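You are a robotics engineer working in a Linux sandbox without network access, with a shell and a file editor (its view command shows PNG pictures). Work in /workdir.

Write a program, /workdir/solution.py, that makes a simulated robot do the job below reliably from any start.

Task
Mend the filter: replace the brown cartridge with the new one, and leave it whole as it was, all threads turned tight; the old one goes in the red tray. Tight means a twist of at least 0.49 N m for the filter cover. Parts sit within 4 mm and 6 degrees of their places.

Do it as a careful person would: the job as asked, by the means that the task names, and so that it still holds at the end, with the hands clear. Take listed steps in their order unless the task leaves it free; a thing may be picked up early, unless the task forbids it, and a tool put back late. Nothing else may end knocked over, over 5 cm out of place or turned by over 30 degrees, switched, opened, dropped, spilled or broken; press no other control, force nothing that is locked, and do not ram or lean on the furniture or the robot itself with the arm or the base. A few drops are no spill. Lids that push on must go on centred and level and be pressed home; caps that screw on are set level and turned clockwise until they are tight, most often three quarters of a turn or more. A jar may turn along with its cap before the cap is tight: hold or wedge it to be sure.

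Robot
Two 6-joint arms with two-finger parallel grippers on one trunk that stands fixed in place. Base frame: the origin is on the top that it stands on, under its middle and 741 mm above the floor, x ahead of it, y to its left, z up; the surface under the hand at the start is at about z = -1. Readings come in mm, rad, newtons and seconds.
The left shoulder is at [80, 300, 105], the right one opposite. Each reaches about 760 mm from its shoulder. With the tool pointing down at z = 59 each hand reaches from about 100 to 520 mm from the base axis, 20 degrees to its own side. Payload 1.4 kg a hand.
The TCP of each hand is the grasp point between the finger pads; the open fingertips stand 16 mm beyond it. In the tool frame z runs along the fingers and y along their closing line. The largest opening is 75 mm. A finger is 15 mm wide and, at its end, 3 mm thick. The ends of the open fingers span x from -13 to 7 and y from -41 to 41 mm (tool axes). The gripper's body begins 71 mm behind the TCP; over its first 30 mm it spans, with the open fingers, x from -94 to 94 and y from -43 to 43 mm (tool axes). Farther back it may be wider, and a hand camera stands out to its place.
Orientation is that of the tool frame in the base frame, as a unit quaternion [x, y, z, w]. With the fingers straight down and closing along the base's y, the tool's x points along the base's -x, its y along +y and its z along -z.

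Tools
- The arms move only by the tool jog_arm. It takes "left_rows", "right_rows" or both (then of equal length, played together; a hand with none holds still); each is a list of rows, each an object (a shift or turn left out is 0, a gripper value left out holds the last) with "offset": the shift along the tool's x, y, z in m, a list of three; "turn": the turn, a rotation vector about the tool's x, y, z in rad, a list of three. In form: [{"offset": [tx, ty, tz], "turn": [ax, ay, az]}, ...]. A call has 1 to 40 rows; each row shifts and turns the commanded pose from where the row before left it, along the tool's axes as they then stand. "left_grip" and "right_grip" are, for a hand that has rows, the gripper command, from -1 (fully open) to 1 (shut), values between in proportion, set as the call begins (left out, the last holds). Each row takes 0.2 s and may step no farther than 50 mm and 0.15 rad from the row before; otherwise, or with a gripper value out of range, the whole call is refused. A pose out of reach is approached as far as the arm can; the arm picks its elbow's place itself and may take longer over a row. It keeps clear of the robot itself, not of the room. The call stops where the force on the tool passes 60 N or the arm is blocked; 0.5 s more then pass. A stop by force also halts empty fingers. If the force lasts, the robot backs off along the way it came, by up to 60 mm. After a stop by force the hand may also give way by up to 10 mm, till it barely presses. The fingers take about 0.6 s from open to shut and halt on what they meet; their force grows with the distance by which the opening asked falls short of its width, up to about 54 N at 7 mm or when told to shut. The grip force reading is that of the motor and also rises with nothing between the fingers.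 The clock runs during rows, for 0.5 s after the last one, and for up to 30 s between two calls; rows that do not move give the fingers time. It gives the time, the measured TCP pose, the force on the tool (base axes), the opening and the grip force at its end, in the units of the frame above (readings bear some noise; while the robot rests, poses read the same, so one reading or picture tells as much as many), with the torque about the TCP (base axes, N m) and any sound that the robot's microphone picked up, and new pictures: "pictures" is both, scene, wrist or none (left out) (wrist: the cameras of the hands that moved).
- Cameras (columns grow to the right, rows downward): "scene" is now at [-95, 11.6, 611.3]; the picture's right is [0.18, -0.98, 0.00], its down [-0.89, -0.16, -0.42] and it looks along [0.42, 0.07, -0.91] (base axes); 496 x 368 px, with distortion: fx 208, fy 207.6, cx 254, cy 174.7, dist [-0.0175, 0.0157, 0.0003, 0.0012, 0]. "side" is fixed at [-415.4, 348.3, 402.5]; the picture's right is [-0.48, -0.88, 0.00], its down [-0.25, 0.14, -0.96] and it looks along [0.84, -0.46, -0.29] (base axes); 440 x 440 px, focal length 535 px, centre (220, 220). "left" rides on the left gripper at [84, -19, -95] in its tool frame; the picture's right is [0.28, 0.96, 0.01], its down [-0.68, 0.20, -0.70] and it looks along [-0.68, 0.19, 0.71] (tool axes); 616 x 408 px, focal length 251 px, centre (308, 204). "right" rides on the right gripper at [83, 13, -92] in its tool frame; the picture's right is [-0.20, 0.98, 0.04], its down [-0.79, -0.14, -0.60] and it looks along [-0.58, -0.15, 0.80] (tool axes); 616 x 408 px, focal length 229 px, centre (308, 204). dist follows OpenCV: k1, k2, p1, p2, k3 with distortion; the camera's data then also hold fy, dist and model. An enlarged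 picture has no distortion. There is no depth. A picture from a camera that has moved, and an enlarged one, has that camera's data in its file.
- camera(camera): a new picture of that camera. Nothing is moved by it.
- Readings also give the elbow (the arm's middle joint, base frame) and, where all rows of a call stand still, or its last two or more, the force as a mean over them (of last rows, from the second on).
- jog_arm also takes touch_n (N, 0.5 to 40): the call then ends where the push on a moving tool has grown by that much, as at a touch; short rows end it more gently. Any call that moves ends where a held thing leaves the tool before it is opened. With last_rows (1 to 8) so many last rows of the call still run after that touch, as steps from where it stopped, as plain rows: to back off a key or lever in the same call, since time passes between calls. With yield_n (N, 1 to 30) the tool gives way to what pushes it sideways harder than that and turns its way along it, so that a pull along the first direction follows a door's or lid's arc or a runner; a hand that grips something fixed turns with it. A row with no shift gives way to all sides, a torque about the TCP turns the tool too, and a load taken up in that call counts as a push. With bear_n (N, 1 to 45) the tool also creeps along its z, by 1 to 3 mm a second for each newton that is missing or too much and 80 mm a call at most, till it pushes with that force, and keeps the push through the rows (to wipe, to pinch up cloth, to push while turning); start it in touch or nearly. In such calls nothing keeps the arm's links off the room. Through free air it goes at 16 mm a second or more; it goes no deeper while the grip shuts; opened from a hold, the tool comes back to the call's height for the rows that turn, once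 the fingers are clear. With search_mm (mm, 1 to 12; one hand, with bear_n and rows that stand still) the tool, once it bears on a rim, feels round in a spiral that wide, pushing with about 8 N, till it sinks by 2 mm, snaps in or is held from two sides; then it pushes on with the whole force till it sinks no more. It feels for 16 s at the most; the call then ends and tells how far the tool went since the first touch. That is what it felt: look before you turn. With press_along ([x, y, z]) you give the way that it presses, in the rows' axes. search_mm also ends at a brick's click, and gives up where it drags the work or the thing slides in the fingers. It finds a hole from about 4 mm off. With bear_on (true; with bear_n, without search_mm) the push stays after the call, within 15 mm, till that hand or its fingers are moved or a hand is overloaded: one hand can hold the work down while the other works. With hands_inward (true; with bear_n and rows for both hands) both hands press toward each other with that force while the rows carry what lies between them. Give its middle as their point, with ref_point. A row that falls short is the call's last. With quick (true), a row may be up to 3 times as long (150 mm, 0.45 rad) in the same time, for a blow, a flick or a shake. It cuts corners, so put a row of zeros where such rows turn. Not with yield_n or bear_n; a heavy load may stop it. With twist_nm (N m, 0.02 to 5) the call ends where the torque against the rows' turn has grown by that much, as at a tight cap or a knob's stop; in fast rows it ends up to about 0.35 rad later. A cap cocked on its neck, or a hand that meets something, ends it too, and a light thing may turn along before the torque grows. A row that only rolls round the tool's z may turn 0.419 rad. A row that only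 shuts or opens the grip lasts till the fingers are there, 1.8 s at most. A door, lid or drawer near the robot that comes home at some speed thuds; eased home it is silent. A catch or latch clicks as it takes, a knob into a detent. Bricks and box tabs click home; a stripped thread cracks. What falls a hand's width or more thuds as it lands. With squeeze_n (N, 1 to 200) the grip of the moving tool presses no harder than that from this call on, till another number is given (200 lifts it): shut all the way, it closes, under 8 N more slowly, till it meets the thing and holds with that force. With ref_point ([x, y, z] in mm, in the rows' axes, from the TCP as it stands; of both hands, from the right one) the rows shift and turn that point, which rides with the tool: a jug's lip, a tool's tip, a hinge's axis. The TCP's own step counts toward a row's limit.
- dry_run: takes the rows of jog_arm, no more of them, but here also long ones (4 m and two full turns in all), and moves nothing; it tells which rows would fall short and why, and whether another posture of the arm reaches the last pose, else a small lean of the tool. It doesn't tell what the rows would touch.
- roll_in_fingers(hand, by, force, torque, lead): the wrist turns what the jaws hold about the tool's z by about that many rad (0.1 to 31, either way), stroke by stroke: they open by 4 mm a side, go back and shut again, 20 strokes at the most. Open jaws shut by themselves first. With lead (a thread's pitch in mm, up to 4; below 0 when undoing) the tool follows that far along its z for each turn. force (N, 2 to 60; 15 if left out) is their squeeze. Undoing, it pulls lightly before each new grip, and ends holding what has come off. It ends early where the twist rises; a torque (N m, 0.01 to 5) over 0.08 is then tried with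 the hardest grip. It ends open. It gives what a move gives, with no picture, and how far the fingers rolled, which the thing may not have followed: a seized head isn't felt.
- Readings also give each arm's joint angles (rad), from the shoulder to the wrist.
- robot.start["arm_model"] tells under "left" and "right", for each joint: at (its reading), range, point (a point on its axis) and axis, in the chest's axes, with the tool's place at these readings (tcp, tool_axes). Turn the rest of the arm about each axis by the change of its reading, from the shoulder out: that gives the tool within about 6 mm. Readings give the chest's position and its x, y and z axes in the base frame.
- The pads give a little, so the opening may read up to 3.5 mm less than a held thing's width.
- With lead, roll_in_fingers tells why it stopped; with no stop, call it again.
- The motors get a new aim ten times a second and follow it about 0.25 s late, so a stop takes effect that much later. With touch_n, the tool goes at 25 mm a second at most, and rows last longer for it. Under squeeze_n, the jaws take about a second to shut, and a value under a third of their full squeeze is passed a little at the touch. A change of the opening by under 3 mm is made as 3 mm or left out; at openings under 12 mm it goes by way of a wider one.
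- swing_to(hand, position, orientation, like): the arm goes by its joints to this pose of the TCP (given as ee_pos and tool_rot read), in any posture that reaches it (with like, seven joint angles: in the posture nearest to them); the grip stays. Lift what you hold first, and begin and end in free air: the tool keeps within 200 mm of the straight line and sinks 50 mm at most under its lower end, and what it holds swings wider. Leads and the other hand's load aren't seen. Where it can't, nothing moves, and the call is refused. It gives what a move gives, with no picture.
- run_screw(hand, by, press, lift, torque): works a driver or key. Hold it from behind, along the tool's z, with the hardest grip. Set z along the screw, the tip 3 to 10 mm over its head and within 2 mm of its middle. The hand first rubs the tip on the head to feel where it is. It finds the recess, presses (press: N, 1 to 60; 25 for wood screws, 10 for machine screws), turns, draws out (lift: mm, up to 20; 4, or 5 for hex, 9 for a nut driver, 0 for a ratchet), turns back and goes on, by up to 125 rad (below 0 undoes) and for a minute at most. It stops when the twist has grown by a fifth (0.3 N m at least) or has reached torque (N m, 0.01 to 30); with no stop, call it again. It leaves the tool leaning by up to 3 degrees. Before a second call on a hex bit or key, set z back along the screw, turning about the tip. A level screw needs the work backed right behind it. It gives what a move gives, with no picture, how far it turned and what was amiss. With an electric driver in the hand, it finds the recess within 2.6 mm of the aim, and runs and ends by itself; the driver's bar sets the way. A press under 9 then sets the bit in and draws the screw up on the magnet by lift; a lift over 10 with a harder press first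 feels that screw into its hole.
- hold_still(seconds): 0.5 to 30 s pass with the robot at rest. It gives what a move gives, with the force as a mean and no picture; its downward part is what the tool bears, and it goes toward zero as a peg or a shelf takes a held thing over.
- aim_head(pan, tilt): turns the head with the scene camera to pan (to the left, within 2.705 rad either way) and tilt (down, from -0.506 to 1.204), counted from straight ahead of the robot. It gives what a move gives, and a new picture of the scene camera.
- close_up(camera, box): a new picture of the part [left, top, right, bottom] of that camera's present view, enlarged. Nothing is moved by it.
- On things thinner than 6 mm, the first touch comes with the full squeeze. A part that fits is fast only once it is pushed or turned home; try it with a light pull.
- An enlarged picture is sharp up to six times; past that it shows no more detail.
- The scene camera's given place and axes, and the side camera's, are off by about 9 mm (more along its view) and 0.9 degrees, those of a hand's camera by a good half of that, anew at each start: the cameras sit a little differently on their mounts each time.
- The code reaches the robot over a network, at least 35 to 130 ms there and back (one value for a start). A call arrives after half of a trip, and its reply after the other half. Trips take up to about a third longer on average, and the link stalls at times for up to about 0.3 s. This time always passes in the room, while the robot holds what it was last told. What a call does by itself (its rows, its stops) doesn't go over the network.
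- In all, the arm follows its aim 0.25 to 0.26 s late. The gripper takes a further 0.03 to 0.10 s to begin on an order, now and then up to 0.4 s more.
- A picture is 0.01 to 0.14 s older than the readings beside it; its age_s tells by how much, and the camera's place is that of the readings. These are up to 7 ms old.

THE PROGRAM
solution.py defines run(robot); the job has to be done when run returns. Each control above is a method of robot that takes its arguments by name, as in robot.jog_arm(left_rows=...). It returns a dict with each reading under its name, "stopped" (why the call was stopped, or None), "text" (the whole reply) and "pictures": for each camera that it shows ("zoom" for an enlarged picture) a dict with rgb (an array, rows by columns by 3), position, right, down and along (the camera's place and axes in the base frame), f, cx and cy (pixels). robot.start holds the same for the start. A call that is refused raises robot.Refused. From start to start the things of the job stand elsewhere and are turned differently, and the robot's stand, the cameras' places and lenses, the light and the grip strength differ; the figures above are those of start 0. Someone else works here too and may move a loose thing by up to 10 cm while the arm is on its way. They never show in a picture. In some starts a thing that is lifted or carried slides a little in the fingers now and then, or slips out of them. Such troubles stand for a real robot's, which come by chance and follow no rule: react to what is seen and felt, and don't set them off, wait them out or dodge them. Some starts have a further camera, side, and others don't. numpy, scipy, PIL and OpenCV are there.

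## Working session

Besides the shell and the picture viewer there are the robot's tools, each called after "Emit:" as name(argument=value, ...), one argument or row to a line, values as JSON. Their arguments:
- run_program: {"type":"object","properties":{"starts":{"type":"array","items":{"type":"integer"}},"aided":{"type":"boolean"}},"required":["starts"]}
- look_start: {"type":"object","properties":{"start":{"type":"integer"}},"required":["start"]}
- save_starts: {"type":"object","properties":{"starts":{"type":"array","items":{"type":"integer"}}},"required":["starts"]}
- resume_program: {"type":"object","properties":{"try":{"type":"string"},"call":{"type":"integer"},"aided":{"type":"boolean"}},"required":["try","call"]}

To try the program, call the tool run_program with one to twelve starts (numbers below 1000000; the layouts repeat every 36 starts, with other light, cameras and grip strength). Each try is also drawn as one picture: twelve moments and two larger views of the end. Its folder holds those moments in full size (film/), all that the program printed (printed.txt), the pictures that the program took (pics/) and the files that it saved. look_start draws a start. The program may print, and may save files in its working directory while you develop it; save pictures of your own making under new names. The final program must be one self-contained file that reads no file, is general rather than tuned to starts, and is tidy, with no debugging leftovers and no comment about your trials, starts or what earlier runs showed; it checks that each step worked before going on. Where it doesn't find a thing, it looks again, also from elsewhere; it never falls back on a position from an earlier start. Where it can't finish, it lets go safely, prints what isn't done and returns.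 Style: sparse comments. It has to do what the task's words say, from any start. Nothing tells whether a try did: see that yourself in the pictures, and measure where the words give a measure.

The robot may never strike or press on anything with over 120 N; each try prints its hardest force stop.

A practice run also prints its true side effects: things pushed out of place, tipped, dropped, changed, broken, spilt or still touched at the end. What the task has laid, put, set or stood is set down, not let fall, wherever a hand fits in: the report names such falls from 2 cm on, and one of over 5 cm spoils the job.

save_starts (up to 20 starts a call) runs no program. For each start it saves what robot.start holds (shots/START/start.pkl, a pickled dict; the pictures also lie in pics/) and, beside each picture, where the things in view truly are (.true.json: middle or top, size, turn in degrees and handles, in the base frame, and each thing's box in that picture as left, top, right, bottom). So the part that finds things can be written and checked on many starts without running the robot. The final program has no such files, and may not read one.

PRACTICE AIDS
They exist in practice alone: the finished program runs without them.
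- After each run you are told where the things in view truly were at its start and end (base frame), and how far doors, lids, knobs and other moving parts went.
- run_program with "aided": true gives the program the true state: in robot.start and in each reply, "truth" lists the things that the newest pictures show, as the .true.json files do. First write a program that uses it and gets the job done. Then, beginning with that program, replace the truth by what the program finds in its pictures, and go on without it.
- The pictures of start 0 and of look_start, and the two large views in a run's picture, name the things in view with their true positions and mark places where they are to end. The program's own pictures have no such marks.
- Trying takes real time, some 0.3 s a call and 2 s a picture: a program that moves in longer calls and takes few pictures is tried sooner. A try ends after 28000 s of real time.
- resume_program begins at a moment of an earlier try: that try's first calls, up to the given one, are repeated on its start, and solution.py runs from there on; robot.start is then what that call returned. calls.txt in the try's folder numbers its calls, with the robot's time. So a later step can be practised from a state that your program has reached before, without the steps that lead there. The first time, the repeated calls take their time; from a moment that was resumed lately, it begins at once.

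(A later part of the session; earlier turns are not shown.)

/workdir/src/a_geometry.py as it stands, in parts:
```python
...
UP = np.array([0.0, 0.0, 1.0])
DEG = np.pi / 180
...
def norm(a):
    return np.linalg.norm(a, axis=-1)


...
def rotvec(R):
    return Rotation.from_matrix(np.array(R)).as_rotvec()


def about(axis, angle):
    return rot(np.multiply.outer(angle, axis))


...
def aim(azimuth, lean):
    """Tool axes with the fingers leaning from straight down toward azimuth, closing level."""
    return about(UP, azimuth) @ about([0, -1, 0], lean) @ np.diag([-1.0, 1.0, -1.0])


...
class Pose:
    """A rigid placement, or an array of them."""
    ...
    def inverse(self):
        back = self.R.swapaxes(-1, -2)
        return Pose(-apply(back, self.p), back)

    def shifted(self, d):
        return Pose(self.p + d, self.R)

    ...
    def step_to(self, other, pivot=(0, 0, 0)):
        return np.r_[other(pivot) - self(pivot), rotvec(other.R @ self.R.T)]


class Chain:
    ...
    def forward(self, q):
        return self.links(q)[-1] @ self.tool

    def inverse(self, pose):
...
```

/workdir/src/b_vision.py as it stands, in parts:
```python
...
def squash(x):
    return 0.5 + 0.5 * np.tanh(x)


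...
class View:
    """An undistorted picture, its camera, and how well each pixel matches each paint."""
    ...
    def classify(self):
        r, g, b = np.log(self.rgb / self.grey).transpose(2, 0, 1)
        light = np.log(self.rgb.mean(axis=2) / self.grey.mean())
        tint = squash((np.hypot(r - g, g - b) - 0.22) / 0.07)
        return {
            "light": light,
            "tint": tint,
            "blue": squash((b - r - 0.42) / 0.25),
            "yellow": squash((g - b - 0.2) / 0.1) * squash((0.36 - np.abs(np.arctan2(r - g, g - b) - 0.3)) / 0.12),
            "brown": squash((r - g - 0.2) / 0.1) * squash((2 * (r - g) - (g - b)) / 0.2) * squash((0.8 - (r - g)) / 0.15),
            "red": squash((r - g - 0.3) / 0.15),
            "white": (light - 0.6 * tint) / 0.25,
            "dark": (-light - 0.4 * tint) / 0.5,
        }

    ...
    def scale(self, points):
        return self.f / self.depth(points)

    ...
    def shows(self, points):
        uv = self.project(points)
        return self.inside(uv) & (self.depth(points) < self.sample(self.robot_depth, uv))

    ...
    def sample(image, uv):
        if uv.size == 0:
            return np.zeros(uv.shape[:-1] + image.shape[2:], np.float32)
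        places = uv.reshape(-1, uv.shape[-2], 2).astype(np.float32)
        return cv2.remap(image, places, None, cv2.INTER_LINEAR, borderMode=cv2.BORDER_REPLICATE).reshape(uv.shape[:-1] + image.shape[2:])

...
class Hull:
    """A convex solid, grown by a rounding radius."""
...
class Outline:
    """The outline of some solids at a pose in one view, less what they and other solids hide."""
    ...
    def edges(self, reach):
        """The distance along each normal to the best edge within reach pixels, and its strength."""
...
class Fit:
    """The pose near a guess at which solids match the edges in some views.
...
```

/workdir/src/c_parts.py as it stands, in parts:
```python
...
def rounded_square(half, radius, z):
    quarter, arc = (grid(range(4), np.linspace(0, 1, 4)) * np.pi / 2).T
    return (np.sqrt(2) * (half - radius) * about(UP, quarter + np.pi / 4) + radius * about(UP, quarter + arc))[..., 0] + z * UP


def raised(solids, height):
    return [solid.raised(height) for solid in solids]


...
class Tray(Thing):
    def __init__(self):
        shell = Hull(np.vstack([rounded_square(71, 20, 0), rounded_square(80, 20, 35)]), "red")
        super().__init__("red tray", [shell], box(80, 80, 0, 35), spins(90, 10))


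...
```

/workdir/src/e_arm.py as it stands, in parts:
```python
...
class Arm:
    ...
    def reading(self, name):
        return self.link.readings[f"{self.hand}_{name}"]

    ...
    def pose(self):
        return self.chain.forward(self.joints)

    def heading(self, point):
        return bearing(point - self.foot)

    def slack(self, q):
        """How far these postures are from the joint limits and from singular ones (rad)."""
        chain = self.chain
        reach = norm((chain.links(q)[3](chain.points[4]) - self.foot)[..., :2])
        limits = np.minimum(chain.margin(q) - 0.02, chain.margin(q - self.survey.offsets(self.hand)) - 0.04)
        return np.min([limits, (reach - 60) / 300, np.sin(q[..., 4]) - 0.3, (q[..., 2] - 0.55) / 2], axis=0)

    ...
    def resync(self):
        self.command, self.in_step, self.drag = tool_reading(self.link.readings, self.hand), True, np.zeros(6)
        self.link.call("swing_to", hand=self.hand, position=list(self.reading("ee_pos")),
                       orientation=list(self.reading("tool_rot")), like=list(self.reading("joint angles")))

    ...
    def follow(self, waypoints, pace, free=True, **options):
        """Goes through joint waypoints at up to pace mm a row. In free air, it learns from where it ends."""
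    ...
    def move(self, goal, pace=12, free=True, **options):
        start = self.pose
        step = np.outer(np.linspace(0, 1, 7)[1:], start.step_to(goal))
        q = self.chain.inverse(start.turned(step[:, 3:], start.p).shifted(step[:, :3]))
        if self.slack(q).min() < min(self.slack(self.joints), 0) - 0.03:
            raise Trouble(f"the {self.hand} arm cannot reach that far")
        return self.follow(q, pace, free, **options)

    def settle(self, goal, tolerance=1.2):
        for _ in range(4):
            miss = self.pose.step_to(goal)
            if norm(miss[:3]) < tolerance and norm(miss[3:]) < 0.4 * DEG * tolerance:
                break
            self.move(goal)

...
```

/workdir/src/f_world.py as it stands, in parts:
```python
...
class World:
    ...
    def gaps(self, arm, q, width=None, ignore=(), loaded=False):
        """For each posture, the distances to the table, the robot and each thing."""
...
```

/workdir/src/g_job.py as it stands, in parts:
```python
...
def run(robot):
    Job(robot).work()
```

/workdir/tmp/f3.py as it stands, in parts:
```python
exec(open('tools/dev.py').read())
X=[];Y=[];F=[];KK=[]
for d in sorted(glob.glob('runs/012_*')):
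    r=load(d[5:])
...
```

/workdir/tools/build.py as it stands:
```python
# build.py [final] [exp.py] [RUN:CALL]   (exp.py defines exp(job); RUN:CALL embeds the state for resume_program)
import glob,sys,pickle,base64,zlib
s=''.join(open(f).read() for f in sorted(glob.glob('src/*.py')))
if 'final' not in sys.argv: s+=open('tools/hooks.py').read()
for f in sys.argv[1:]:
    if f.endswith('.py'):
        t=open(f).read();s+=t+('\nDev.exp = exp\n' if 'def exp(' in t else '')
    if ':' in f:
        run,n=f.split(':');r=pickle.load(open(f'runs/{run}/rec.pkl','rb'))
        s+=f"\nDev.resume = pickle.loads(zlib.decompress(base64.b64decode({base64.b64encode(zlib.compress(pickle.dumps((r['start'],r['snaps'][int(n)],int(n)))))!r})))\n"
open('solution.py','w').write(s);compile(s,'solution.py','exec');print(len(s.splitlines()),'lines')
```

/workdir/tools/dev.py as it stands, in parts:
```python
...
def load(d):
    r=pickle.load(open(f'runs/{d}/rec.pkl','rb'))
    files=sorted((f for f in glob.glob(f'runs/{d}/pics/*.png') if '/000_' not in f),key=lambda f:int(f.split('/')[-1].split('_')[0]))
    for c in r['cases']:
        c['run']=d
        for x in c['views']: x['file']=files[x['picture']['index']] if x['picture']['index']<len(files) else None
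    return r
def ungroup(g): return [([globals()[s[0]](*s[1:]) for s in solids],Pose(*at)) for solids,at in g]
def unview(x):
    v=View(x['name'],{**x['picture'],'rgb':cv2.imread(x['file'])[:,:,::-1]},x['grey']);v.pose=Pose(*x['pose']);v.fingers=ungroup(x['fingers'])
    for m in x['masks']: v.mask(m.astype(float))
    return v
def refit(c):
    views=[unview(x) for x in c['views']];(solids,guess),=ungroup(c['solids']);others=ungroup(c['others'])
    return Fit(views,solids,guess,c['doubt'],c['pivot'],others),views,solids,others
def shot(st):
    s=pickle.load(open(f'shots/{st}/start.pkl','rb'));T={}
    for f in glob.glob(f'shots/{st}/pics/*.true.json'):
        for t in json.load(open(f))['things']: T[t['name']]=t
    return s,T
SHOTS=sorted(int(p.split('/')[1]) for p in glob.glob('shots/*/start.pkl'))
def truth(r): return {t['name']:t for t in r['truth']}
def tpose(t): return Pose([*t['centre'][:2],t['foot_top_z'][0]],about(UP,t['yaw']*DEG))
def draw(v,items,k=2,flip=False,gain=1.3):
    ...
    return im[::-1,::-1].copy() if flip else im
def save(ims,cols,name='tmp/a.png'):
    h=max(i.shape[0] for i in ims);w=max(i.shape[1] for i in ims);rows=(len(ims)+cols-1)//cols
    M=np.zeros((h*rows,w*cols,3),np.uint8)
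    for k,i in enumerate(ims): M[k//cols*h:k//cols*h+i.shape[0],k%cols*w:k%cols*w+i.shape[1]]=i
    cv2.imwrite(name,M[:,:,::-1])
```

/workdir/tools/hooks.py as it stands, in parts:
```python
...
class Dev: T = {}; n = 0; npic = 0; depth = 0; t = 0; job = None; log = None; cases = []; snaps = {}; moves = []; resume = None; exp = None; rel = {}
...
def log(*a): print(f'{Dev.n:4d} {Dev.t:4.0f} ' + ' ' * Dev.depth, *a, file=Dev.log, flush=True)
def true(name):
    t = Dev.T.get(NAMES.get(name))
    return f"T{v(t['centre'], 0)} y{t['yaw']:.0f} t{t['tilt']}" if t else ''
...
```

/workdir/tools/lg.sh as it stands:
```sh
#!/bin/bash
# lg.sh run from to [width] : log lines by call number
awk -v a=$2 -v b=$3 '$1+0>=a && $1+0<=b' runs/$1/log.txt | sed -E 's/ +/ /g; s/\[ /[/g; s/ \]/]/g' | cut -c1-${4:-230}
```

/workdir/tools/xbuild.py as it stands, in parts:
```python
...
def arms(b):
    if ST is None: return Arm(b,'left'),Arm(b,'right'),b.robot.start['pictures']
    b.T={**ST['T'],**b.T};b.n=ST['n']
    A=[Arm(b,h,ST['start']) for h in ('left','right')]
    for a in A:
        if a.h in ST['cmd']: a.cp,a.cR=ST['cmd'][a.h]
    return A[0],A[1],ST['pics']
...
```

```bash
cd /workdir && tools/lg.sh 012_start8 383 401 170; echo; tools/lg.sh 012_start8 500 519 170 | grep -v "match> [rof]"; for s in 4 5; do n=$(grep " screw_down" runs/012_start$s/log.txt | head -1| awk '{print $1}'); echo == $s;  tools/lg.sh 012_start$s $((n-6)) $((n+16)) 170 | grep -E "B\[|turn|TEXT|snug|w16"; done
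```

```text
 383 611 follow> l[340 18 199] az-44 ln50 e[-0.4 0.1 0.2]0.2 F[3 -4 1] Tz0.02 w16 B[340 11 122] T[339 8 123] y135 t0 
 384 613 follow> l[338 18 187] az-45 ln50 e[-2.2 0.2 2.7]0.4 F[2 -6 3] Tz0.09 w16 B[338 11 111] T[338 7 112] y135 t0 
 385 614 follow> l[339 18 186] az-45 ln50 e[-1.7 0.5 4.9]0.4 F[-4 -1 5] Tz0.05 w16 B[339 11 110] T[338 7 112] y135 t0 
 385 614 lower> True 
 387 616 fingers> l 48 -> 47.6 force 0.1 at[337.8 17.9 185.9] 
 388 618 follow> l[315 41 238] az-45 ln50 e[1.2 -1.2 -1.9]0.3 F[0 1 -3] Tz-0.05 w48 
 389 618 match> cover left ok q0.96 L394 d[1.7 0.6 0.9][-0.2 -0.0 -0.5] at[342.2 11.8 110.7] y-45 t0.2 T[338 7 112] y135 t0 
 389 618 screw_down 
 390 621 follow> l[299 300 308] az-0 ln56 e[-1.5 -0.4 7.7]1.5 F[1 -2 -3] Tz0.08 w48 
 390 621 grasp left cover
 391 624 follow> l[312 42 236] az-46 ln49 e[-1.6 0.8 -6.5]1.2 F[-0 1 2] Tz0.05 w48 
 392 624 match> cover left ok q0.94 L398 d[-1.7 -1.7 -0.7][-0.1 0.2 -0.1] at[340.5 10.1 110.0] y-46 t0.4 T[338 7 112] y135 t0 
 393 625 follow> l[335 18 198] az-45 ln50 e[-0.6 1.8 -2.2]0.5 F[1 1 2] Tz-0.12 w48 
 394 627 follow> l[336 17 189] az-45 ln50 e[0.4 1.0 0.4]0.3 F[1 0 3] Tz0.07 w48 
 395 628 fingers> l 0 -> 15.6 force 58.0 at[337.6 17.4 188.5] 
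 396 631 follow> l[342 20 187] az-87 ln50 e[-0.6 2.2 3.2]0.9 F[-6 2 -3] Tz0.17 w16 
 396 631 turn> -43 -> -42.6 T[338 7 111] y92 t0 
 398 634 fingers> l 48 -> 47.6 force 0.0 at[341.8 19.9 187.6] 
 399 636 follow> l[342 54 242] az-87 ln50 e[2.0 -0.5 0.7]0.4 F[-3 -0 -4] Tz0.06 w48 
 400 640 follow> l[298 300 297] az0 ln55 e[-1.7 -0.2 -2.5]0.3 F[1 -2 3] Tz-0.09 w48 
 400 640 grasp right cover
 401 644 follow> r[340 -30 245] az92 ln50 e[-1.5 -0.4 3.1]0.4 F[-6 -2 -6] Tz-0.06 w48 

 500 873 follow> l[333 11 178] az0 ln50 e[-0.6 0.1 -1.3]0.2 F[1 0 2] Tz-0.06 w48 
 501 874 fingers> l 0 -> 15.6 force 58.1 at[333.1 10.7 177.6] 
 502 878 TEXT ['stopped in row 13 (left hand): the torque grew by the amount asked; the commanded pose is now the measured one']
 502 878 follow> l[335 14 178] az-39 ln51 e[-4.8 -4.5 5.1]50.6 F[0 2 -1] Tz-0.41 w16 
 502 878 turn> -89 -> -38.3 T[338 7 102] y-38 t0 
 502 878 snug left
 504 881 follow> l[337 15 178] az-45 ln51 e[1.3 0.9 2.0]2.1 F[-2 -5 3] Tz0.7 w16 
 504 881 turn> -8 -> -6.0 T[338 7 102] y-44 t0 
 505 883 follow> l[338 16 177] az-50 ln51 e[0.2 -0.0 1.2]4.0 F[-9 -1 -3] Tz1.43 w16 
 505 883 turn> -8 -> -4.2 T[338 7 102] y-46 t0 
 506 885 follow> l[338 16 176] az-54 ln51 e[-0.3 -0.3 1.6]6.1 F[-14 -3 -4] Tz2.39 w18 
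 506 885 turn> -8 -> -2.1 T[338 7 102] y-46 t0 
 507 887 follow> l[338 16 176] az-57 ln50 e[-0.7 -0.1 2.2]6.2 F[-14 -4 -2] Tz2.53 w19 
 507 887 turn> -8 -> -2.0 T[338 7 102] y-46 t0 
 508 889 follow> l[339 15 176] az-61 ln49 e[-0.5 -0.8 2.2]5.4 F[-13 -3 -3] Tz2.16 w21 
 508 889 turn> -8 -> -2.8 T[338 7 102] y-46 t0 
 509 891 follow> l[339 15 177] az-65 ln48 e[-0.2 -0.4 2.7]6.0 F[-12 -2 -2] Tz2.09 w22 
 509 891 turn> -8 -> -2.4 T[338 7 102] y-46 t0 
 510 893 follow> l[339 15 178] az-69 ln47 e[-0.4 0.2 3.0]7.5 F[-11 -4 -0] Tz2.15 w22 
 510 893 turn> -8 -> -1.2 T[338 7 102] y-46 t0 
 510 893 snug> True 
 512 896 fingers> l 54 -> 54.0 force 0.0 at[340.3 12.5 181.5] 
 513 897 follow> l[330 43 234] az-68 ln48 e[2.0 -0.3 -2.2]0.3 F[-1 -2 -4] Tz0.12 w54 
 513 897 carry cover
 514 901 follow> l[298 299 300] az-0 ln55 e[-1.7 -1.1 -0.3]0.3 F[2 -1 3] Tz-0.14 w54 
 517 901 take cover
 517 901 grasp left cover
 518 903 fingers> l 48 -> 48.0 force 0.0 at[297.0 301.5 298.2] 
 519 906 follow> l[318 48 225] az-60 ln49 e[-1.4 1.4 -7.5]1.2 F[-2 3 -3] Tz0.14 w48 
== 4
 338 565 follow> l[344 -43 205] az-44 ln55 e[-0.6 0.1 0.9]0.3 F[2 -4 2] Tz-0.09 w16 B[348 -50 128] T[346 -50 130] y135 t0 
 339 567 follow> l[346 -42 191] az-44 ln55 e[1.2 1.6 1.6]0.4 F[-2 0 4] Tz0.08 w16 B[350 -48 115] T[348 -48 117] y135 t0 
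 340 568 follow> l[343 -44 191] az-44 ln55 e[-1.0 -0.4 4.4]0.2 F[-0 0 5] Tz0.09 w16 B[347 -50 115] T[348 -48 117] y135 t0 
 351 588 follow> l[350 -42 192] az-94 ln50 e[-0.4 2.2 3.6]1.1 F[-6 3 -2] Tz0.2 w16 
 351 588 turn> -51 -> -50.1 T[348 -48 117] y86 t0 
== 5
 354 579 follow> l[289 -32 227] az-60 ln50 e[1.2 -0.4 0.4]0.3 F[2 -4 2] Tz-0.01 w16 B[287 -41 148] T[286 -47 148] y118 t0 
 355 581 follow> l[287 -33 208] az-60 ln50 e[-1.0 -1.6 0.3]0.1 F[3 -4 2] Tz-0.05 w16 B[285 -42 128] T[286 -47 128] y118 t0 
 356 583 follow> l[286 -32 196] az-61 ln50 e[-2.2 0.1 3.1]0.7 F[2 -7 4] Tz0.03 w16 B[283 -41 117] T[284 -46 117] y117 t0 
 367 601 follow> l[290 -33 195] az-92 ln50 e[-1.0 2.5 2.1]0.4 F[-6 4 -3] Tz0.17 w16 
 367 601 turn> -34 -> -33.3 T[284 -46 116] y85 t0 
```

```bash
cd /workdir
cat > tmp/v4.py <<'E'
exec(open('tools/dev.py').read())
import collections
# colour statistics just inside the outline of good fits
S=collections.defaultdict(list);Q=collections.defaultdict(list)
rng=np.random.default_rng(0)
for d in sorted(glob.glob('runs/012_*')):
    r=load(d[5:]);cnt=collections.Counter()
    for c in r['cases']:
        if not c['thing'] or not c['ok']: continue
        key=(c['thing'],c['views'][0]['name']=='scene',c['held']);Q[key].append(c['quality']);cnt[key]+=1
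        if cnt[key]>4 and rng.random()>0.15: continue
        v=unview(c['views'][0]);(solids,_),=ungroup(c['solids']);o=Outline(v,solids,Pose(*c['pose']),ungroup(c['others']),5.0);sh=v.shows(o.points)
        if sh.sum()<5: continue
        a,b=(np.log(View.sample(v.rgb,(o.uv+s*2.5*o.normal)[sh])/v.grey) for s in (-1,1))
        for p,x,y,pl in zip(o.paint[sh],a,b,o.plain[sh]):
            if not pl: S[p].append(np.r_[x,y,key[1]])
for k in sorted(Q): print(k,len(Q[k]),np.percentile(Q[k],[0,10,50]))
pickle.dump(dict(S),open('tmp/v4.pkl','wb'))
im=np.full((900,1350,3),255,np.uint8)
for i,p in enumerate(['blue','yellow','brown','red','white','dark']):
    x0,y0=i%3*450+(300 if i==0 else 150),i//3*450+(150 if i==0 else 330);A=np.array(S[p])
    for k in np.arange(-1,1.6,0.5):
        col=(0,0,0) if k==0 else (210,210,210);X,Y=int(x0+200*k),int(y0-200*k)
        if i%3*450<X<i%3*450+450: cv2.line(im,(X,i//3*450),(X,i//3*450+445),col)
        if i//3*450<Y<i//3*450+450: cv2.line(im,(i%3*450,Y),(i%3*450+445,Y),col)
    cv2.putText(im,p,(i%3*450+5,i//3*450+20),0,0.6,(0,0,0))
    for a in A[rng.permutation(len(A))[:4000]]:
        for l,col in ((a[3:6],(0,160,0)),(a[:3],(255,0,0) if a[6] else (160,0,200))):
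            cv2.circle(im,(int(x0+200*(l[0]-l[1])),int(y0-200*(l[1]-l[2]))),1,col,-1)
cv2.imwrite('tmp/a.png',im[:,:,::-1])
E
time python3 tmp/v4.py
```

```text
('cover', False, False) 201 [0.63 0.79 0.88]
('cover', False, True) 16 [0.64 0.68 0.77]
('cover', True, False) 41 [0.75 0.76 0.79]
('cover', True, True) 8 [0.65 0.69 0.71]
('filter', False, False) 67 [0.66 0.75 0.87]
('filter', True, False) 22 [0.75 0.8  0.92]
('guide plug', False, False) 30 [0.85 0.87 0.92]
('guide plug', False, True) 15 [0.7  0.82 0.93]
('guide plug', True, False) 14 [0.88 0.9  0.92]
('leaflet', True, False) 16 [0.93 0.94 0.99]
('new cartridge', False, False) 16 [0.71 0.84 0.9 ]
('new cartridge', False, True) 5 [0.77 0.78 0.81]
('new cartridge', True, False) 35 [0.78 0.89 0.98]
('old cartridge', False, False) 12 [0.91 0.92 0.94]
('old cartridge', False, True) 4 [0.8  0.82 0.88]
('old cartridge', True, False) 23 [0.55 0.78 0.82]
('red tray', True, False) 58 [0.56 0.59 0.71]
real	0m10.283s
user	0m9.692s
sys	0m0.362s
```

View /workdir/tmp/a.png

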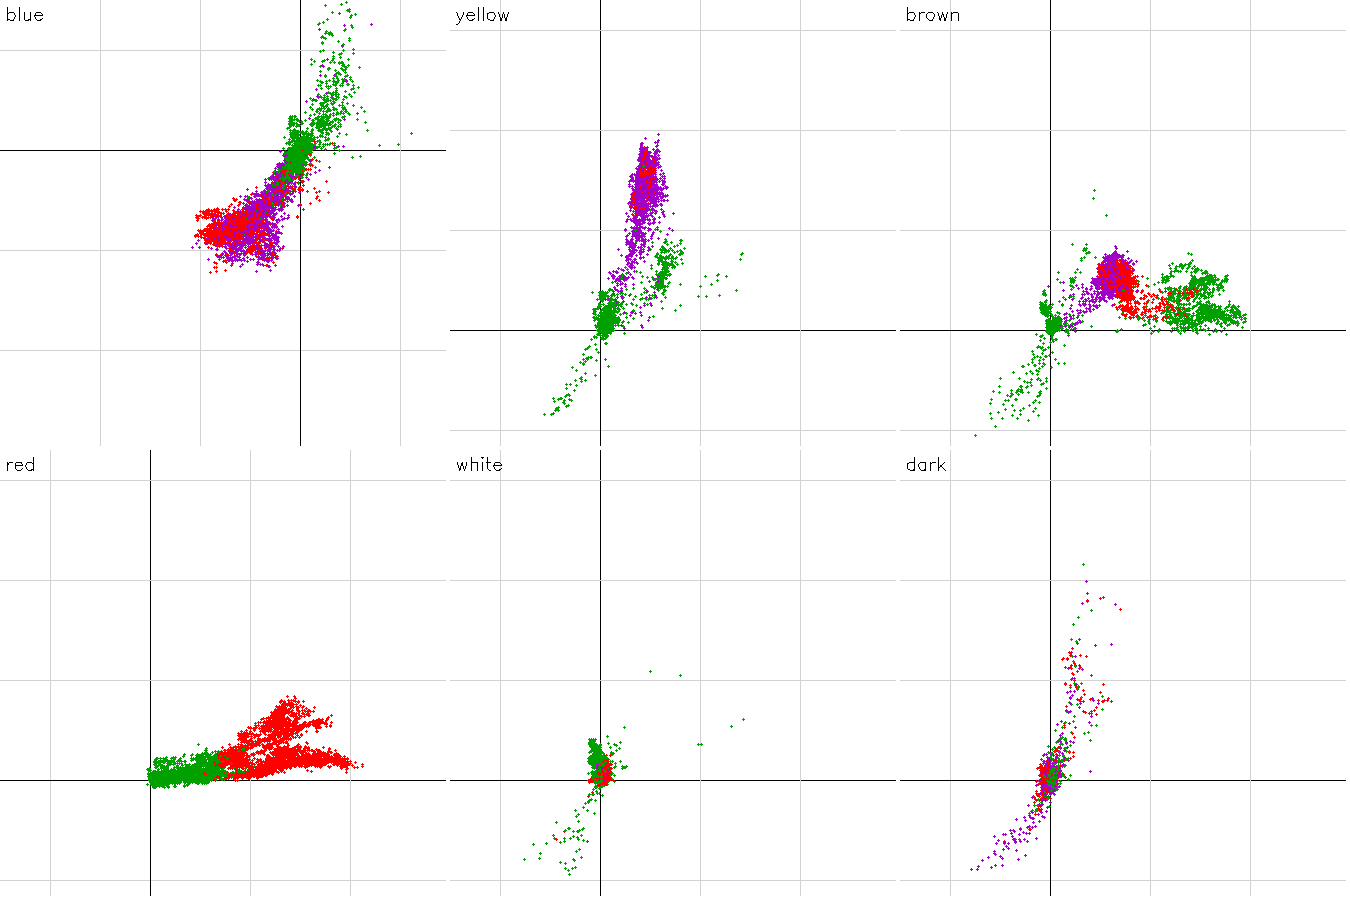

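```bash
cd /workdir && python3 - <<'E'
s=open('/workdir/src/b_vision.py').read()
a=s.index('        return {\n            "light"');b=s.index('            "white": (light')
s=s[:a]+'''        hue = np.arctan2(r - g, g - b)
        return {
            "light": light,
            "tint": tint,
            "blue": squash((b - r - 0.32) / 0.2),
            "yellow": squash((g - b - 0.2) / 0.1) * squash((0.36 - np.abs(hue - 0.3)) / 0.12),
            "brown": squash((r - g - 0.14) / 0.08) * squash((0.56 - (r - g)) / 0.12) * squash((0.42 - np.abs(hue - 0.95)) / 0.15),
            "red": squash((r - g - 0.22) / 0.12) * squash((hue - 0.8) / 0.2),
'''+s[b:]
open('/workdir/src/b_vision.py','w').write(s)
E
cat > tools/cases.py <<'E'
# cases.py 'glob' 'python condition on c' [n to draw] [max cases]: refit recorded cases, draw the worst
exec(open('tools/dev.py').read())
import collections
C=[c for d in sorted(glob.glob('runs/'+sys.argv[1])) for c in load(d[5:])['cases'] if eval(sys.argv[2],{'c':c,'cam':c['views'][0]['name'],'thing':c['thing'],'ok':c.get('ok'),'held':c.get('held'),'q':c['quality'],'n':c['n']})]
N=int(sys.argv[3]) if len(sys.argv)>3 else 6;MAX=int(sys.argv[4]) if len(sys.argv)>4 else 300
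if len(C)>MAX: C=[C[i] for i in np.random.default_rng(0).permutation(len(C))[:MAX]]
Q=collections.defaultdict(list)
for c in C:
    f=refit(c)[0];c['new']=f.quality;Q[(str(c['thing']),'scene' if c['views'][0]['name']=='scene' else 'wrist',bool(c.get('held')))].append((c['quality'],f.quality,norm(Pose(*c['pose']).step_to(f.pose,c['pivot'])[:3])))
for k in sorted(Q): a=np.array(Q[k]);print(k,len(a),'old',np.percentile(a[:,0],[0,10,50]),'new',np.percentile(a[:,1],[0,10,50,100]),'shift',np.percentile(a[:,2],[50,100]))
ims=[];seen=collections.Counter()
for c in sorted(C,key=lambda c:c['new']*(-1 if 'best' in sys.argv else 1)):
    key=(c['run'],c['thing'],c['views'][0]['name']);seen[key]+=1
    if len(ims)==N or seen[key]>(1 if 'all' not in sys.argv else 99): continue
    f,views,solids,others=refit(c);v=views[-1];o=Outline(v,solids,f.pose,others,2.0)
    if len(o.uv)<5: continue
    uv=np.clip(o.uv,0,v.size);mid=(uv.min(0)+uv.max(0))/2;k=min(380/(np.ptp(uv,axis=0).max()+20),5)
    im=cv2.warpAffine(np.clip(v.rgb*1.2,0,255).astype(np.uint8),np.array([[k,0,200-k*mid[0]],[0,k,200-k*mid[1]]]),(400,400),flags=cv2.INTER_CUBIC)
    reach=np.clip(1.3*v.scale(f.pose(c['pivot'])),2,20);off,st=o.edges(reach)
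    for p,a,b,sh in zip(o.uv,off,st,v.shows(o.points)):
        if sh: cv2.circle(im,tuple(np.round(((p-mid)*k+200)*16).astype(int)),14,(0,255,0) if abs(a)<max(1.2,reach/2) and b>0.12 else (255,0,0),-1,cv2.LINE_AA,4)
    if v.name!='scene': im=im[::-1,::-1].copy()
    cv2.putText(im,f"{c['run']} #{c['n']} {v.name} q{f.quality:.2f}",(3,14),0,0.45,(255,255,0));ims.append(im)
if ims: save(ims,3)
E
time python3 tools/cases.py '012_*' "thing and (ok or q>0.45)" 9 330
```

```text
('cover', 'scene', False) 18 old [0.75 0.76 0.79] new [0.77 0.78 0.79 0.89] shift [0.03 0.13]
('cover', 'scene', True) 4 old [0.65 0.67 0.71] new [0.68 0.69 0.73 0.74] shift [0.06 0.13]
('cover', 'wrist', False) 105 old [0.63 0.78 0.87] new [0.67 0.83 0.89 0.97] shift [0.05 3.42]
('cover', 'wrist', True) 11 old [0.64 0.66 0.74] new [0.66 0.77 0.85 1.  ] shift [0.06 0.68]
('filter', 'scene', False) 14 old [0.75 0.8  0.88] new [0.75 0.8  0.88 0.95] shift [0.   0.03]
('filter', 'wrist', False) 52 old [0.53 0.68 0.82] new [0.53 0.71 0.84 0.95] shift [0.03 1.61]
('guide plug', 'scene', False) 5 old [0.92 0.92 0.94] new [0.92 0.92 0.94 0.95] shift [0. 0.]
('guide plug', 'wrist', False) 15 old [0.85 0.87 0.92] new [0.85 0.87 0.92 0.98] shift [0. 0.]
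('guide plug', 'wrist', True) 9 old [0.46 0.47 0.81] new [0.46 0.47 0.81 0.96] shift [0. 0.]
('leaflet', 'scene', False) 12 old [0.93 0.93 0.99] new [0.93 0.93 0.99 1.  ] shift [0. 0.]
('new cartridge', 'scene', False) 18 old [0.81 0.91 0.98] new [0.81 0.91 0.98 1.  ] shift [0. 0.]
('new cartridge', 'wrist', False) 9 old [0.85 0.85 0.89] new [0.85 0.85 0.89 0.99] shift [0. 0.]
('new cartridge', 'wrist', True) 2 old [0.77 0.79 0.86] new [0.77 0.79 0.86 0.96] shift [0. 0.]
('old cartridge', 'scene', False) 24 old [0.45 0.46 0.51] new [0.77 0.86 0.97 0.99] shift [0.58 1.65]
('old cartridge', 'wrist', False) 6 old [0.91 0.91 0.93] new [0.92 0.92 0.95 0.98] shift [0.01 0.04]
('old cartridge', 'wrist', True) 2 old [0.86 0.87 0.88] new [0.89 0.89 0.91 0.93] shift [0.04 0.04]
('red tray', 'scene', False) 24 old [0.56 0.59 0.7 ] new [0.47 0.56 0.7  0.83] shift [0.09 4.05]
real	0m31.537s
user	0m29.675s
sys	0m1.343s
```

View /workdir/tmp/a.png

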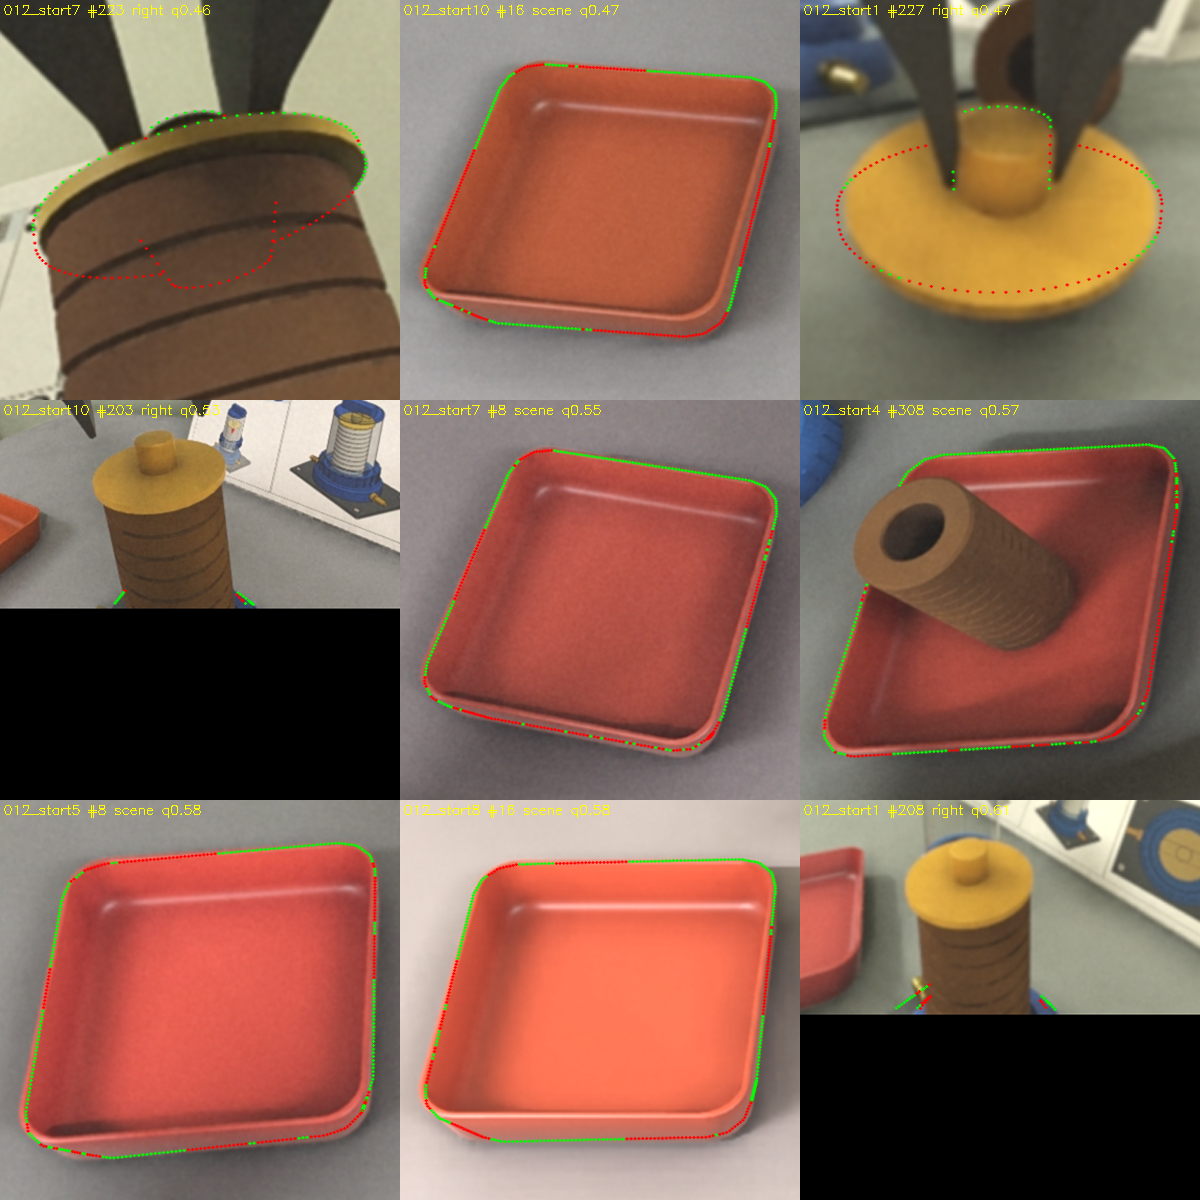

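```bash
cd /workdir && cat > tmp/v5.py <<'E'
exec(open('tools/dev.py').read())
print({tuple(shot(s)[1]['red tray']['size']) for s in SHOTS} if 'size' in shot(0)[1]['red tray'] else shot(0)[1]['red tray'])
C=[]
for d in sorted(glob.glob('runs/012_*')):
    c=[c for c in load(d[5:])['cases'] if c['thing']=='red tray' and c['ok'] and c['n']>100][0];C.append((unview(c['views'][0]),Pose(c['pose'][0],about(UP,Pose(*c['pose']).yaw))))
def score(p):
    sol=[Hull(np.vstack([rounded_square(p[0],p[1],p[5]),rounded_square(p[2],p[3],p[4])]),'red',p[6])];t=0;qs=[];ti=[]
    for v,g in C:
        f=Fit([v],sol,g,[1.5,1,0.01,0.08],17*UP);o=Outline(v,sol,f.pose);off,st=o.edges(5);t+=np.mean(np.minimum(np.abs(off),3));qs.append(f.quality);ti.append(f.pose.tilt/DEG)
    return t/len(C),np.array(qs),np.array(ti)
p=np.array([71,15,79,17,33,3,1.5]);best=score(p)
for step in (2,1):
    for _ in range(2):
        for j in range(6):
            for sg in (1,-1):
                q=p.copy();q[j]+=sg*step;s=score(q)
                if s[0]<best[0]: p,best=q,s;break
        print(p,best)
E
time python3 tmp/v5.py
```

```text
{(160.0, 160.0, 35.0)}
[73.  15.  79.  19.  35.   3.   1.5] (np.float64(0.3745998521498365), array([0.91, 0.97, 0.96, 0.96, 0.9 , 0.98, 0.97, 0.92]), array([0.51, 0.2 , 0.44, 0.35, 0.22, 0.73, 0.37, 0.47]))
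[73.  17.  79.  19.  35.   3.   1.5] (np.float64(0.3668488671025644), array([0.94, 0.98, 0.94, 0.91, 0.89, 0.96, 0.98, 0.95]), array([0.52, 0.19, 0.45, 0.36, 0.23, 0.74, 0.39, 0.45]))
[73.  17.  79.  19.  35.   4.   1.5] (np.float64(0.358377696705789), array([0.94, 0.98, 0.95, 0.83, 0.89, 0.96, 0.98, 0.95]), array([0.32, 0.23, 0.2 , 0.09, 0.4 , 0.63, 0.28, 0.23]))
[73.  17.  79.  19.  35.   4.   1.5] (np.float64(0.358377696705789), array([0.94, 0.98, 0.95, 0.83, 0.89, 0.96, 0.98, 0.95]), array([0.32, 0.23, 0.2 , 0.09, 0.4 , 0.63, 0.28, 0.23]))
real	0m7.515s
user	0m7.555s
sys	0m0.101s
```

```bash
cd /workdir && sed -i 's/rounded_square(71, 20, 0), rounded_square(80, 20, 35)\]), "red")/rounded_square(73, 16, 3), rounded_square(79, 19, 35)]), "red", 1.5)/' src/c_parts.py && cat > tmp/e2.py <<'E'

def exp(job):
    w=job.world;rng=np.random.default_rng(int(abs(w.arms[0].pose.p[0])*10));out=[]
    w.survey.state[2]=-4
    for a in w.arms: a.move(a.pose.raised(30));a.follow(a.rest,40);a.resync()
    while len(out)<220:
        a=w.arms[rng.integers(2)];p=np.array([rng.uniform(60,260),rng.uniform(-420,420),rng.choice([20,30,100,180,320])])
        t=Pose(p,aim(a.heading(p)+rng.uniform(-60,60)*DEG,rng.uniform(10,70)*DEG));q=a.chain.inverse(t)
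        if a.slack(q)<0.03: continue
        g=w.gaps(a,q[None])[0]
        if not -5<g[1:].min()<70 or g[0]<0 or (g[1:].argmin()==1 and rng.random()<0.7): continue
        rows=[];c=a.command
        for x in np.linspace(a.rest,q,5)[1:]:
            n=a.chain.forward(x);s=c.inverse()@n;c=n;rows.append({'offset':(s.p/1000).tolist(),'turn':rotvec(s.R).tolist()})
        try: r=w.link.robot.dry_run(**{a.hand+'_rows':rows})
        except Exception as e: continue
        out.append((a.hand,q,g,r['text']))
    pickle.dump(out,open('dry.pkl','wb'))
E
python3 tools/build.py tmp/e2.py
```

```text
1647 lines
```

Emit:
run_program(
  starts=[1,3,8],
  aided=true,
)

```text
start 1: the program ran to its end; ended at 6 s after 3 calls; force stops 0; side effects: none; picture: runs/015_start1/film.png
truly, at the start (base frame, mm): cartridge middle [175.0, -46.0, 60.0], turned -39.0 degrees; yellow guide plug middle [334.0, 109.0, 146.0], turned -88.0 degrees; filter cover middle [334.0, 109.0, 109.0], turned -88.0 degrees; brown cartridge middle [334.0, 109.0, 80.0], turned -88.0 degrees; scrap top [252.0, 315.0, 1.0], turned -109.0 degrees; red tray middle [252.0, 315.0, 15.0], turned -109.0 degrees; leaflet middle [628.0, 240.0, 130.0], turned -90.0 degrees
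truly, at the end (base frame, mm): cartridge middle [175.0, -46.0, 60.0], turned -39.0 degrees; yellow guide plug middle [334.0, 109.0, 146.0], turned -88.0 degrees; filter cover middle [334.0, 109.0, 109.0], turned -88.0 degrees; brown cartridge middle [334.0, 109.0, 80.0], turned -88.0 degrees; scrap top [252.0, 315.0, 1.0], turned -109.0 degrees; red tray middle [252.0, 315.0, 15.0], turned -109.0 degrees; leaflet middle [628.0, 240.0, 130.0], turned -90.0 degrees
CRASH <run_path>.Trouble: the right arm cannot reach that far

start 3: the program ran to its end; ended at 27 s after 226 calls; force stops 0; side effects: none; picture: runs/015_start3/film.png
truly, at the start (base frame, mm): cartridge middle [253.0, -282.0, 55.0], turned -140.0 degrees; yellow guide plug middle [285.0, -56.0, 141.0], turned -99.0 degrees; filter cover middle [285.0, -56.0, 104.0], turned -99.0 degrees; brown cartridge middle [285.0, -56.0, 75.0], turned -99.0 degrees; scrap top [287.0, 156.0, -3.0], turned -66.0 degrees; red tray middle [287.0, 156.0, 10.0], turned -66.0 degrees; leaflet middle [498.0, -104.0, 125.0], turned -103.0 degrees
truly, at the end (base frame, mm): cartridge middle [253.0, -282.0, 55.0], turned -140.0 degrees; yellow guide plug middle [285.0, -56.0, 141.0], turned -99.0 degrees; filter cover middle [285.0, -56.0, 104.0], turned -99.0 degrees; brown cartridge middle [285.0, -56.0, 75.0], turned -99.0 degrees; scrap top [287.0, 156.0, -3.0], turned -66.0 degrees; red tray middle [287.0, 156.0, 10.0], turned -66.0 degrees; leaflet middle [498.0, -104.0, 125.0], turned -103.0 degrees

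start 8: the program ran to its end; ended at 6 s after 3 calls; force stops 0; side effects: none; picture: runs/015_start8/film.png
truly, at the start (base frame, mm): cartridge middle [140.0, -164.0, 53.0], turned -89.0 degrees; yellow guide plug middle [338.0, 7.0, 139.0], turned -90.0 degrees; filter cover middle [338.0, 7.0, 102.0], turned -90.0 degrees; brown cartridge middle [338.0, 7.0, 73.0], turned -90.0 degrees; scrap top [355.0, 210.0, -6.0], turned -91.0 degrees; red tray middle [355.0, 210.0, 8.0], turned -91.0 degrees; leaflet middle [606.0, -70.0, 123.0], turned -105.0 degrees
truly, at the end (base frame, mm): cartridge middle [140.0, -164.0, 53.0], turned -89.0 degrees; yellow guide plug middle [338.0, 7.0, 139.0], turned -90.0 degrees; filter cover middle [338.0, 7.0, 102.0], turned -90.0 degrees; brown cartridge middle [338.0, 7.0, 73.0], turned -90.0 degrees; scrap top [355.0, 210.0, -6.0], turned -91.0 degrees; leaflet middle [606.0, -70.0, 123.0], turned -105.0 degrees; red tray middle [355.0, 210.0, 8.0], turned -91.0 degrees
CRASH <run_path>.Trouble: the right arm cannot reach that far
```

```bash
cd /workdir && cat > tmp/a.py <<'E'
exec(open('tools/dev.py').read())
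import re,collections
O=[o for f in glob.glob('runs/015_*/dry.pkl') for o in pickle.load(open(f,'rb'))]
for t,n in collections.Counter(re.sub(r'[-\d.]+','N',o[3]).replace('left','X').replace('right','X')[:200] for o in O).most_common(6): print(n,t)
for j,name in enumerate(['other','self','mast']):
    S=[o for o in O if o[2][1:].argmin()==j]
    print(name,len(S),'blocked gaps',sorted(int(o[2][1+j]) for o in S if 'meet' in o[3])[-25:],'free gaps',sorted(int(o[2][1+j]) for o in S if 'meet' not in o[3])[:25])
E
python3 tmp/a.py
```

```text
214 every row is in reach
3 X hand would fall short: row N (row N: the arm would meet the robot's body; short by N mm and N rad; no clear posture reaches the last pose from here; it does with the tool turned by [N, N, N] rad abo
2 X hand would fall short: row N (row N: the arm would meet the robot's body; short by N mm and N rad; no clear posture reaches the last pose from here)
1 X hand would fall short: row N (row N: the arm would meet the robot's body; short by N mm and N rad; another posture of the arm reaches the last pose)
other 61 blocked gaps [9, 10] free gaps [-3, -2, -1, 0, 3, 3, 4, 9, 11, 12, 13, 14, 15, 15, 18, 18, 19, 25, 25, 27, 29, 30, 30, 31, 34]
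self 37 blocked gaps [-2, 4, 28] free gaps [-3, 0, 2, 4, 9, 9, 12, 15, 17, 18, 19, 23, 27, 28, 28, 34, 34, 37, 38, 41, 46, 47, 48, 50, 52]
mast 122 blocked gaps [11] free gaps [-4, -4, -2, -2, -2, -1, 0, 1, 1, 3, 3, 4, 4, 4, 6, 7, 9, 9, 11, 12, 13, 13, 13, 14, 14]
```

```bash
cd /workdir && cat > tmp/e3.py <<'E'

def exp(job):
    w=job.world;a=w.arms[0];s=a.pose;c=w.cover
    def rel(t=''): log('   REL',t,true('cover'),Dev.T['filter cover']['foot_top_z'],v(a.pose.p-s.p),v(a.reading('ft_force'),0),a.reading('torque')[2],a.width,true('guide plug'))
    def go(p,t='',**k): a.move(p,pace=8,free=False,**k);rel(t)
    def turn(d,press=0): job.turn(a,d*DEG,press=press,pace=16);rel(f'turn {d}')
    a.load,a.grip=c,s.inverse()@c.pose
    rel();turn(8);turn(-8);go(s.raised(18),'pull');go(s.raised(-2),'back');turn(-25);p=a.pose;go(p.raised(18),'pull');go(p,'back');turn(25);turn(8);turn(8)
    if abs(a.reading('torque')[2])<0.6: turn(20)
    go(a.pose.raised(18),'pull');go(s.raised(18))
    side=s.R[:,1];fwd=np.cross(side,UP)
    for off in (3*side,5*fwd,-5*side,-7*fwd,7*side):
        log('OFFSET',v(off));t=s.shifted(off);a.settle(t.raised(12));rel('above')
        for z in (2,-2,-6): go(t.raised(z),f'z {z}')
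        turn(-25,3);p=a.pose;go(p.raised(18),'pull')
        if a.pose.p[2]<p.p[2]+4: go(p);turn(25);turn(6);go(a.pose.raised(18),'pull')
        if Dev.T['filter cover']['centre'][2]<117: log('STUCK');break
E
python3 tools/build.py tmp/e3.py 012_start8:395
```

```text
1648 lines
```

Emit:
resume_program(
  try="012_start8",
  call=395,
  aided=true,
)

```text
start 8: the program ran to its end; ended at 735 s after 64 calls; force stops 0; side effects: wr filter cover is still touched; picture: runs/016_start8/film.png
truly, at the start (base frame, mm): cartridge middle [140.0, -164.0, 53.0], turned -89.0 degrees; yellow guide plug middle [338.0, 7.0, 139.0], turned -90.0 degrees; filter cover middle [338.0, 7.0, 102.0], turned -90.0 degrees; brown cartridge middle [338.0, 7.0, 73.0], turned -90.0 degrees; scrap top [355.0, 210.0, -6.0], turned -91.0 degrees; red tray middle [355.0, 210.0, 8.0], turned -91.0 degrees; leaflet middle [606.0, -70.0, 123.0], turned -105.0 degrees
truly, at the end (base frame, mm): cartridge middle [340.0, 7.0, 73.0], turned -49.0 degrees; yellow guide plug middle [340.0, 8.0, 140.0], turned -96.0 degrees; filter cover middle [345.0, 5.0, 134.0], turned 110.0 degrees; brown cartridge middle [359.0, 202.0, 57.0], turned -44.0 degrees; scrap top [355.0, 210.0, -6.0], turned -91.0 degrees; red tray middle [355.0, 210.0, 8.0], turned -91.0 degrees; leaflet middle [606.0, -70.0, 123.0], turned -105.0 degrees
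```

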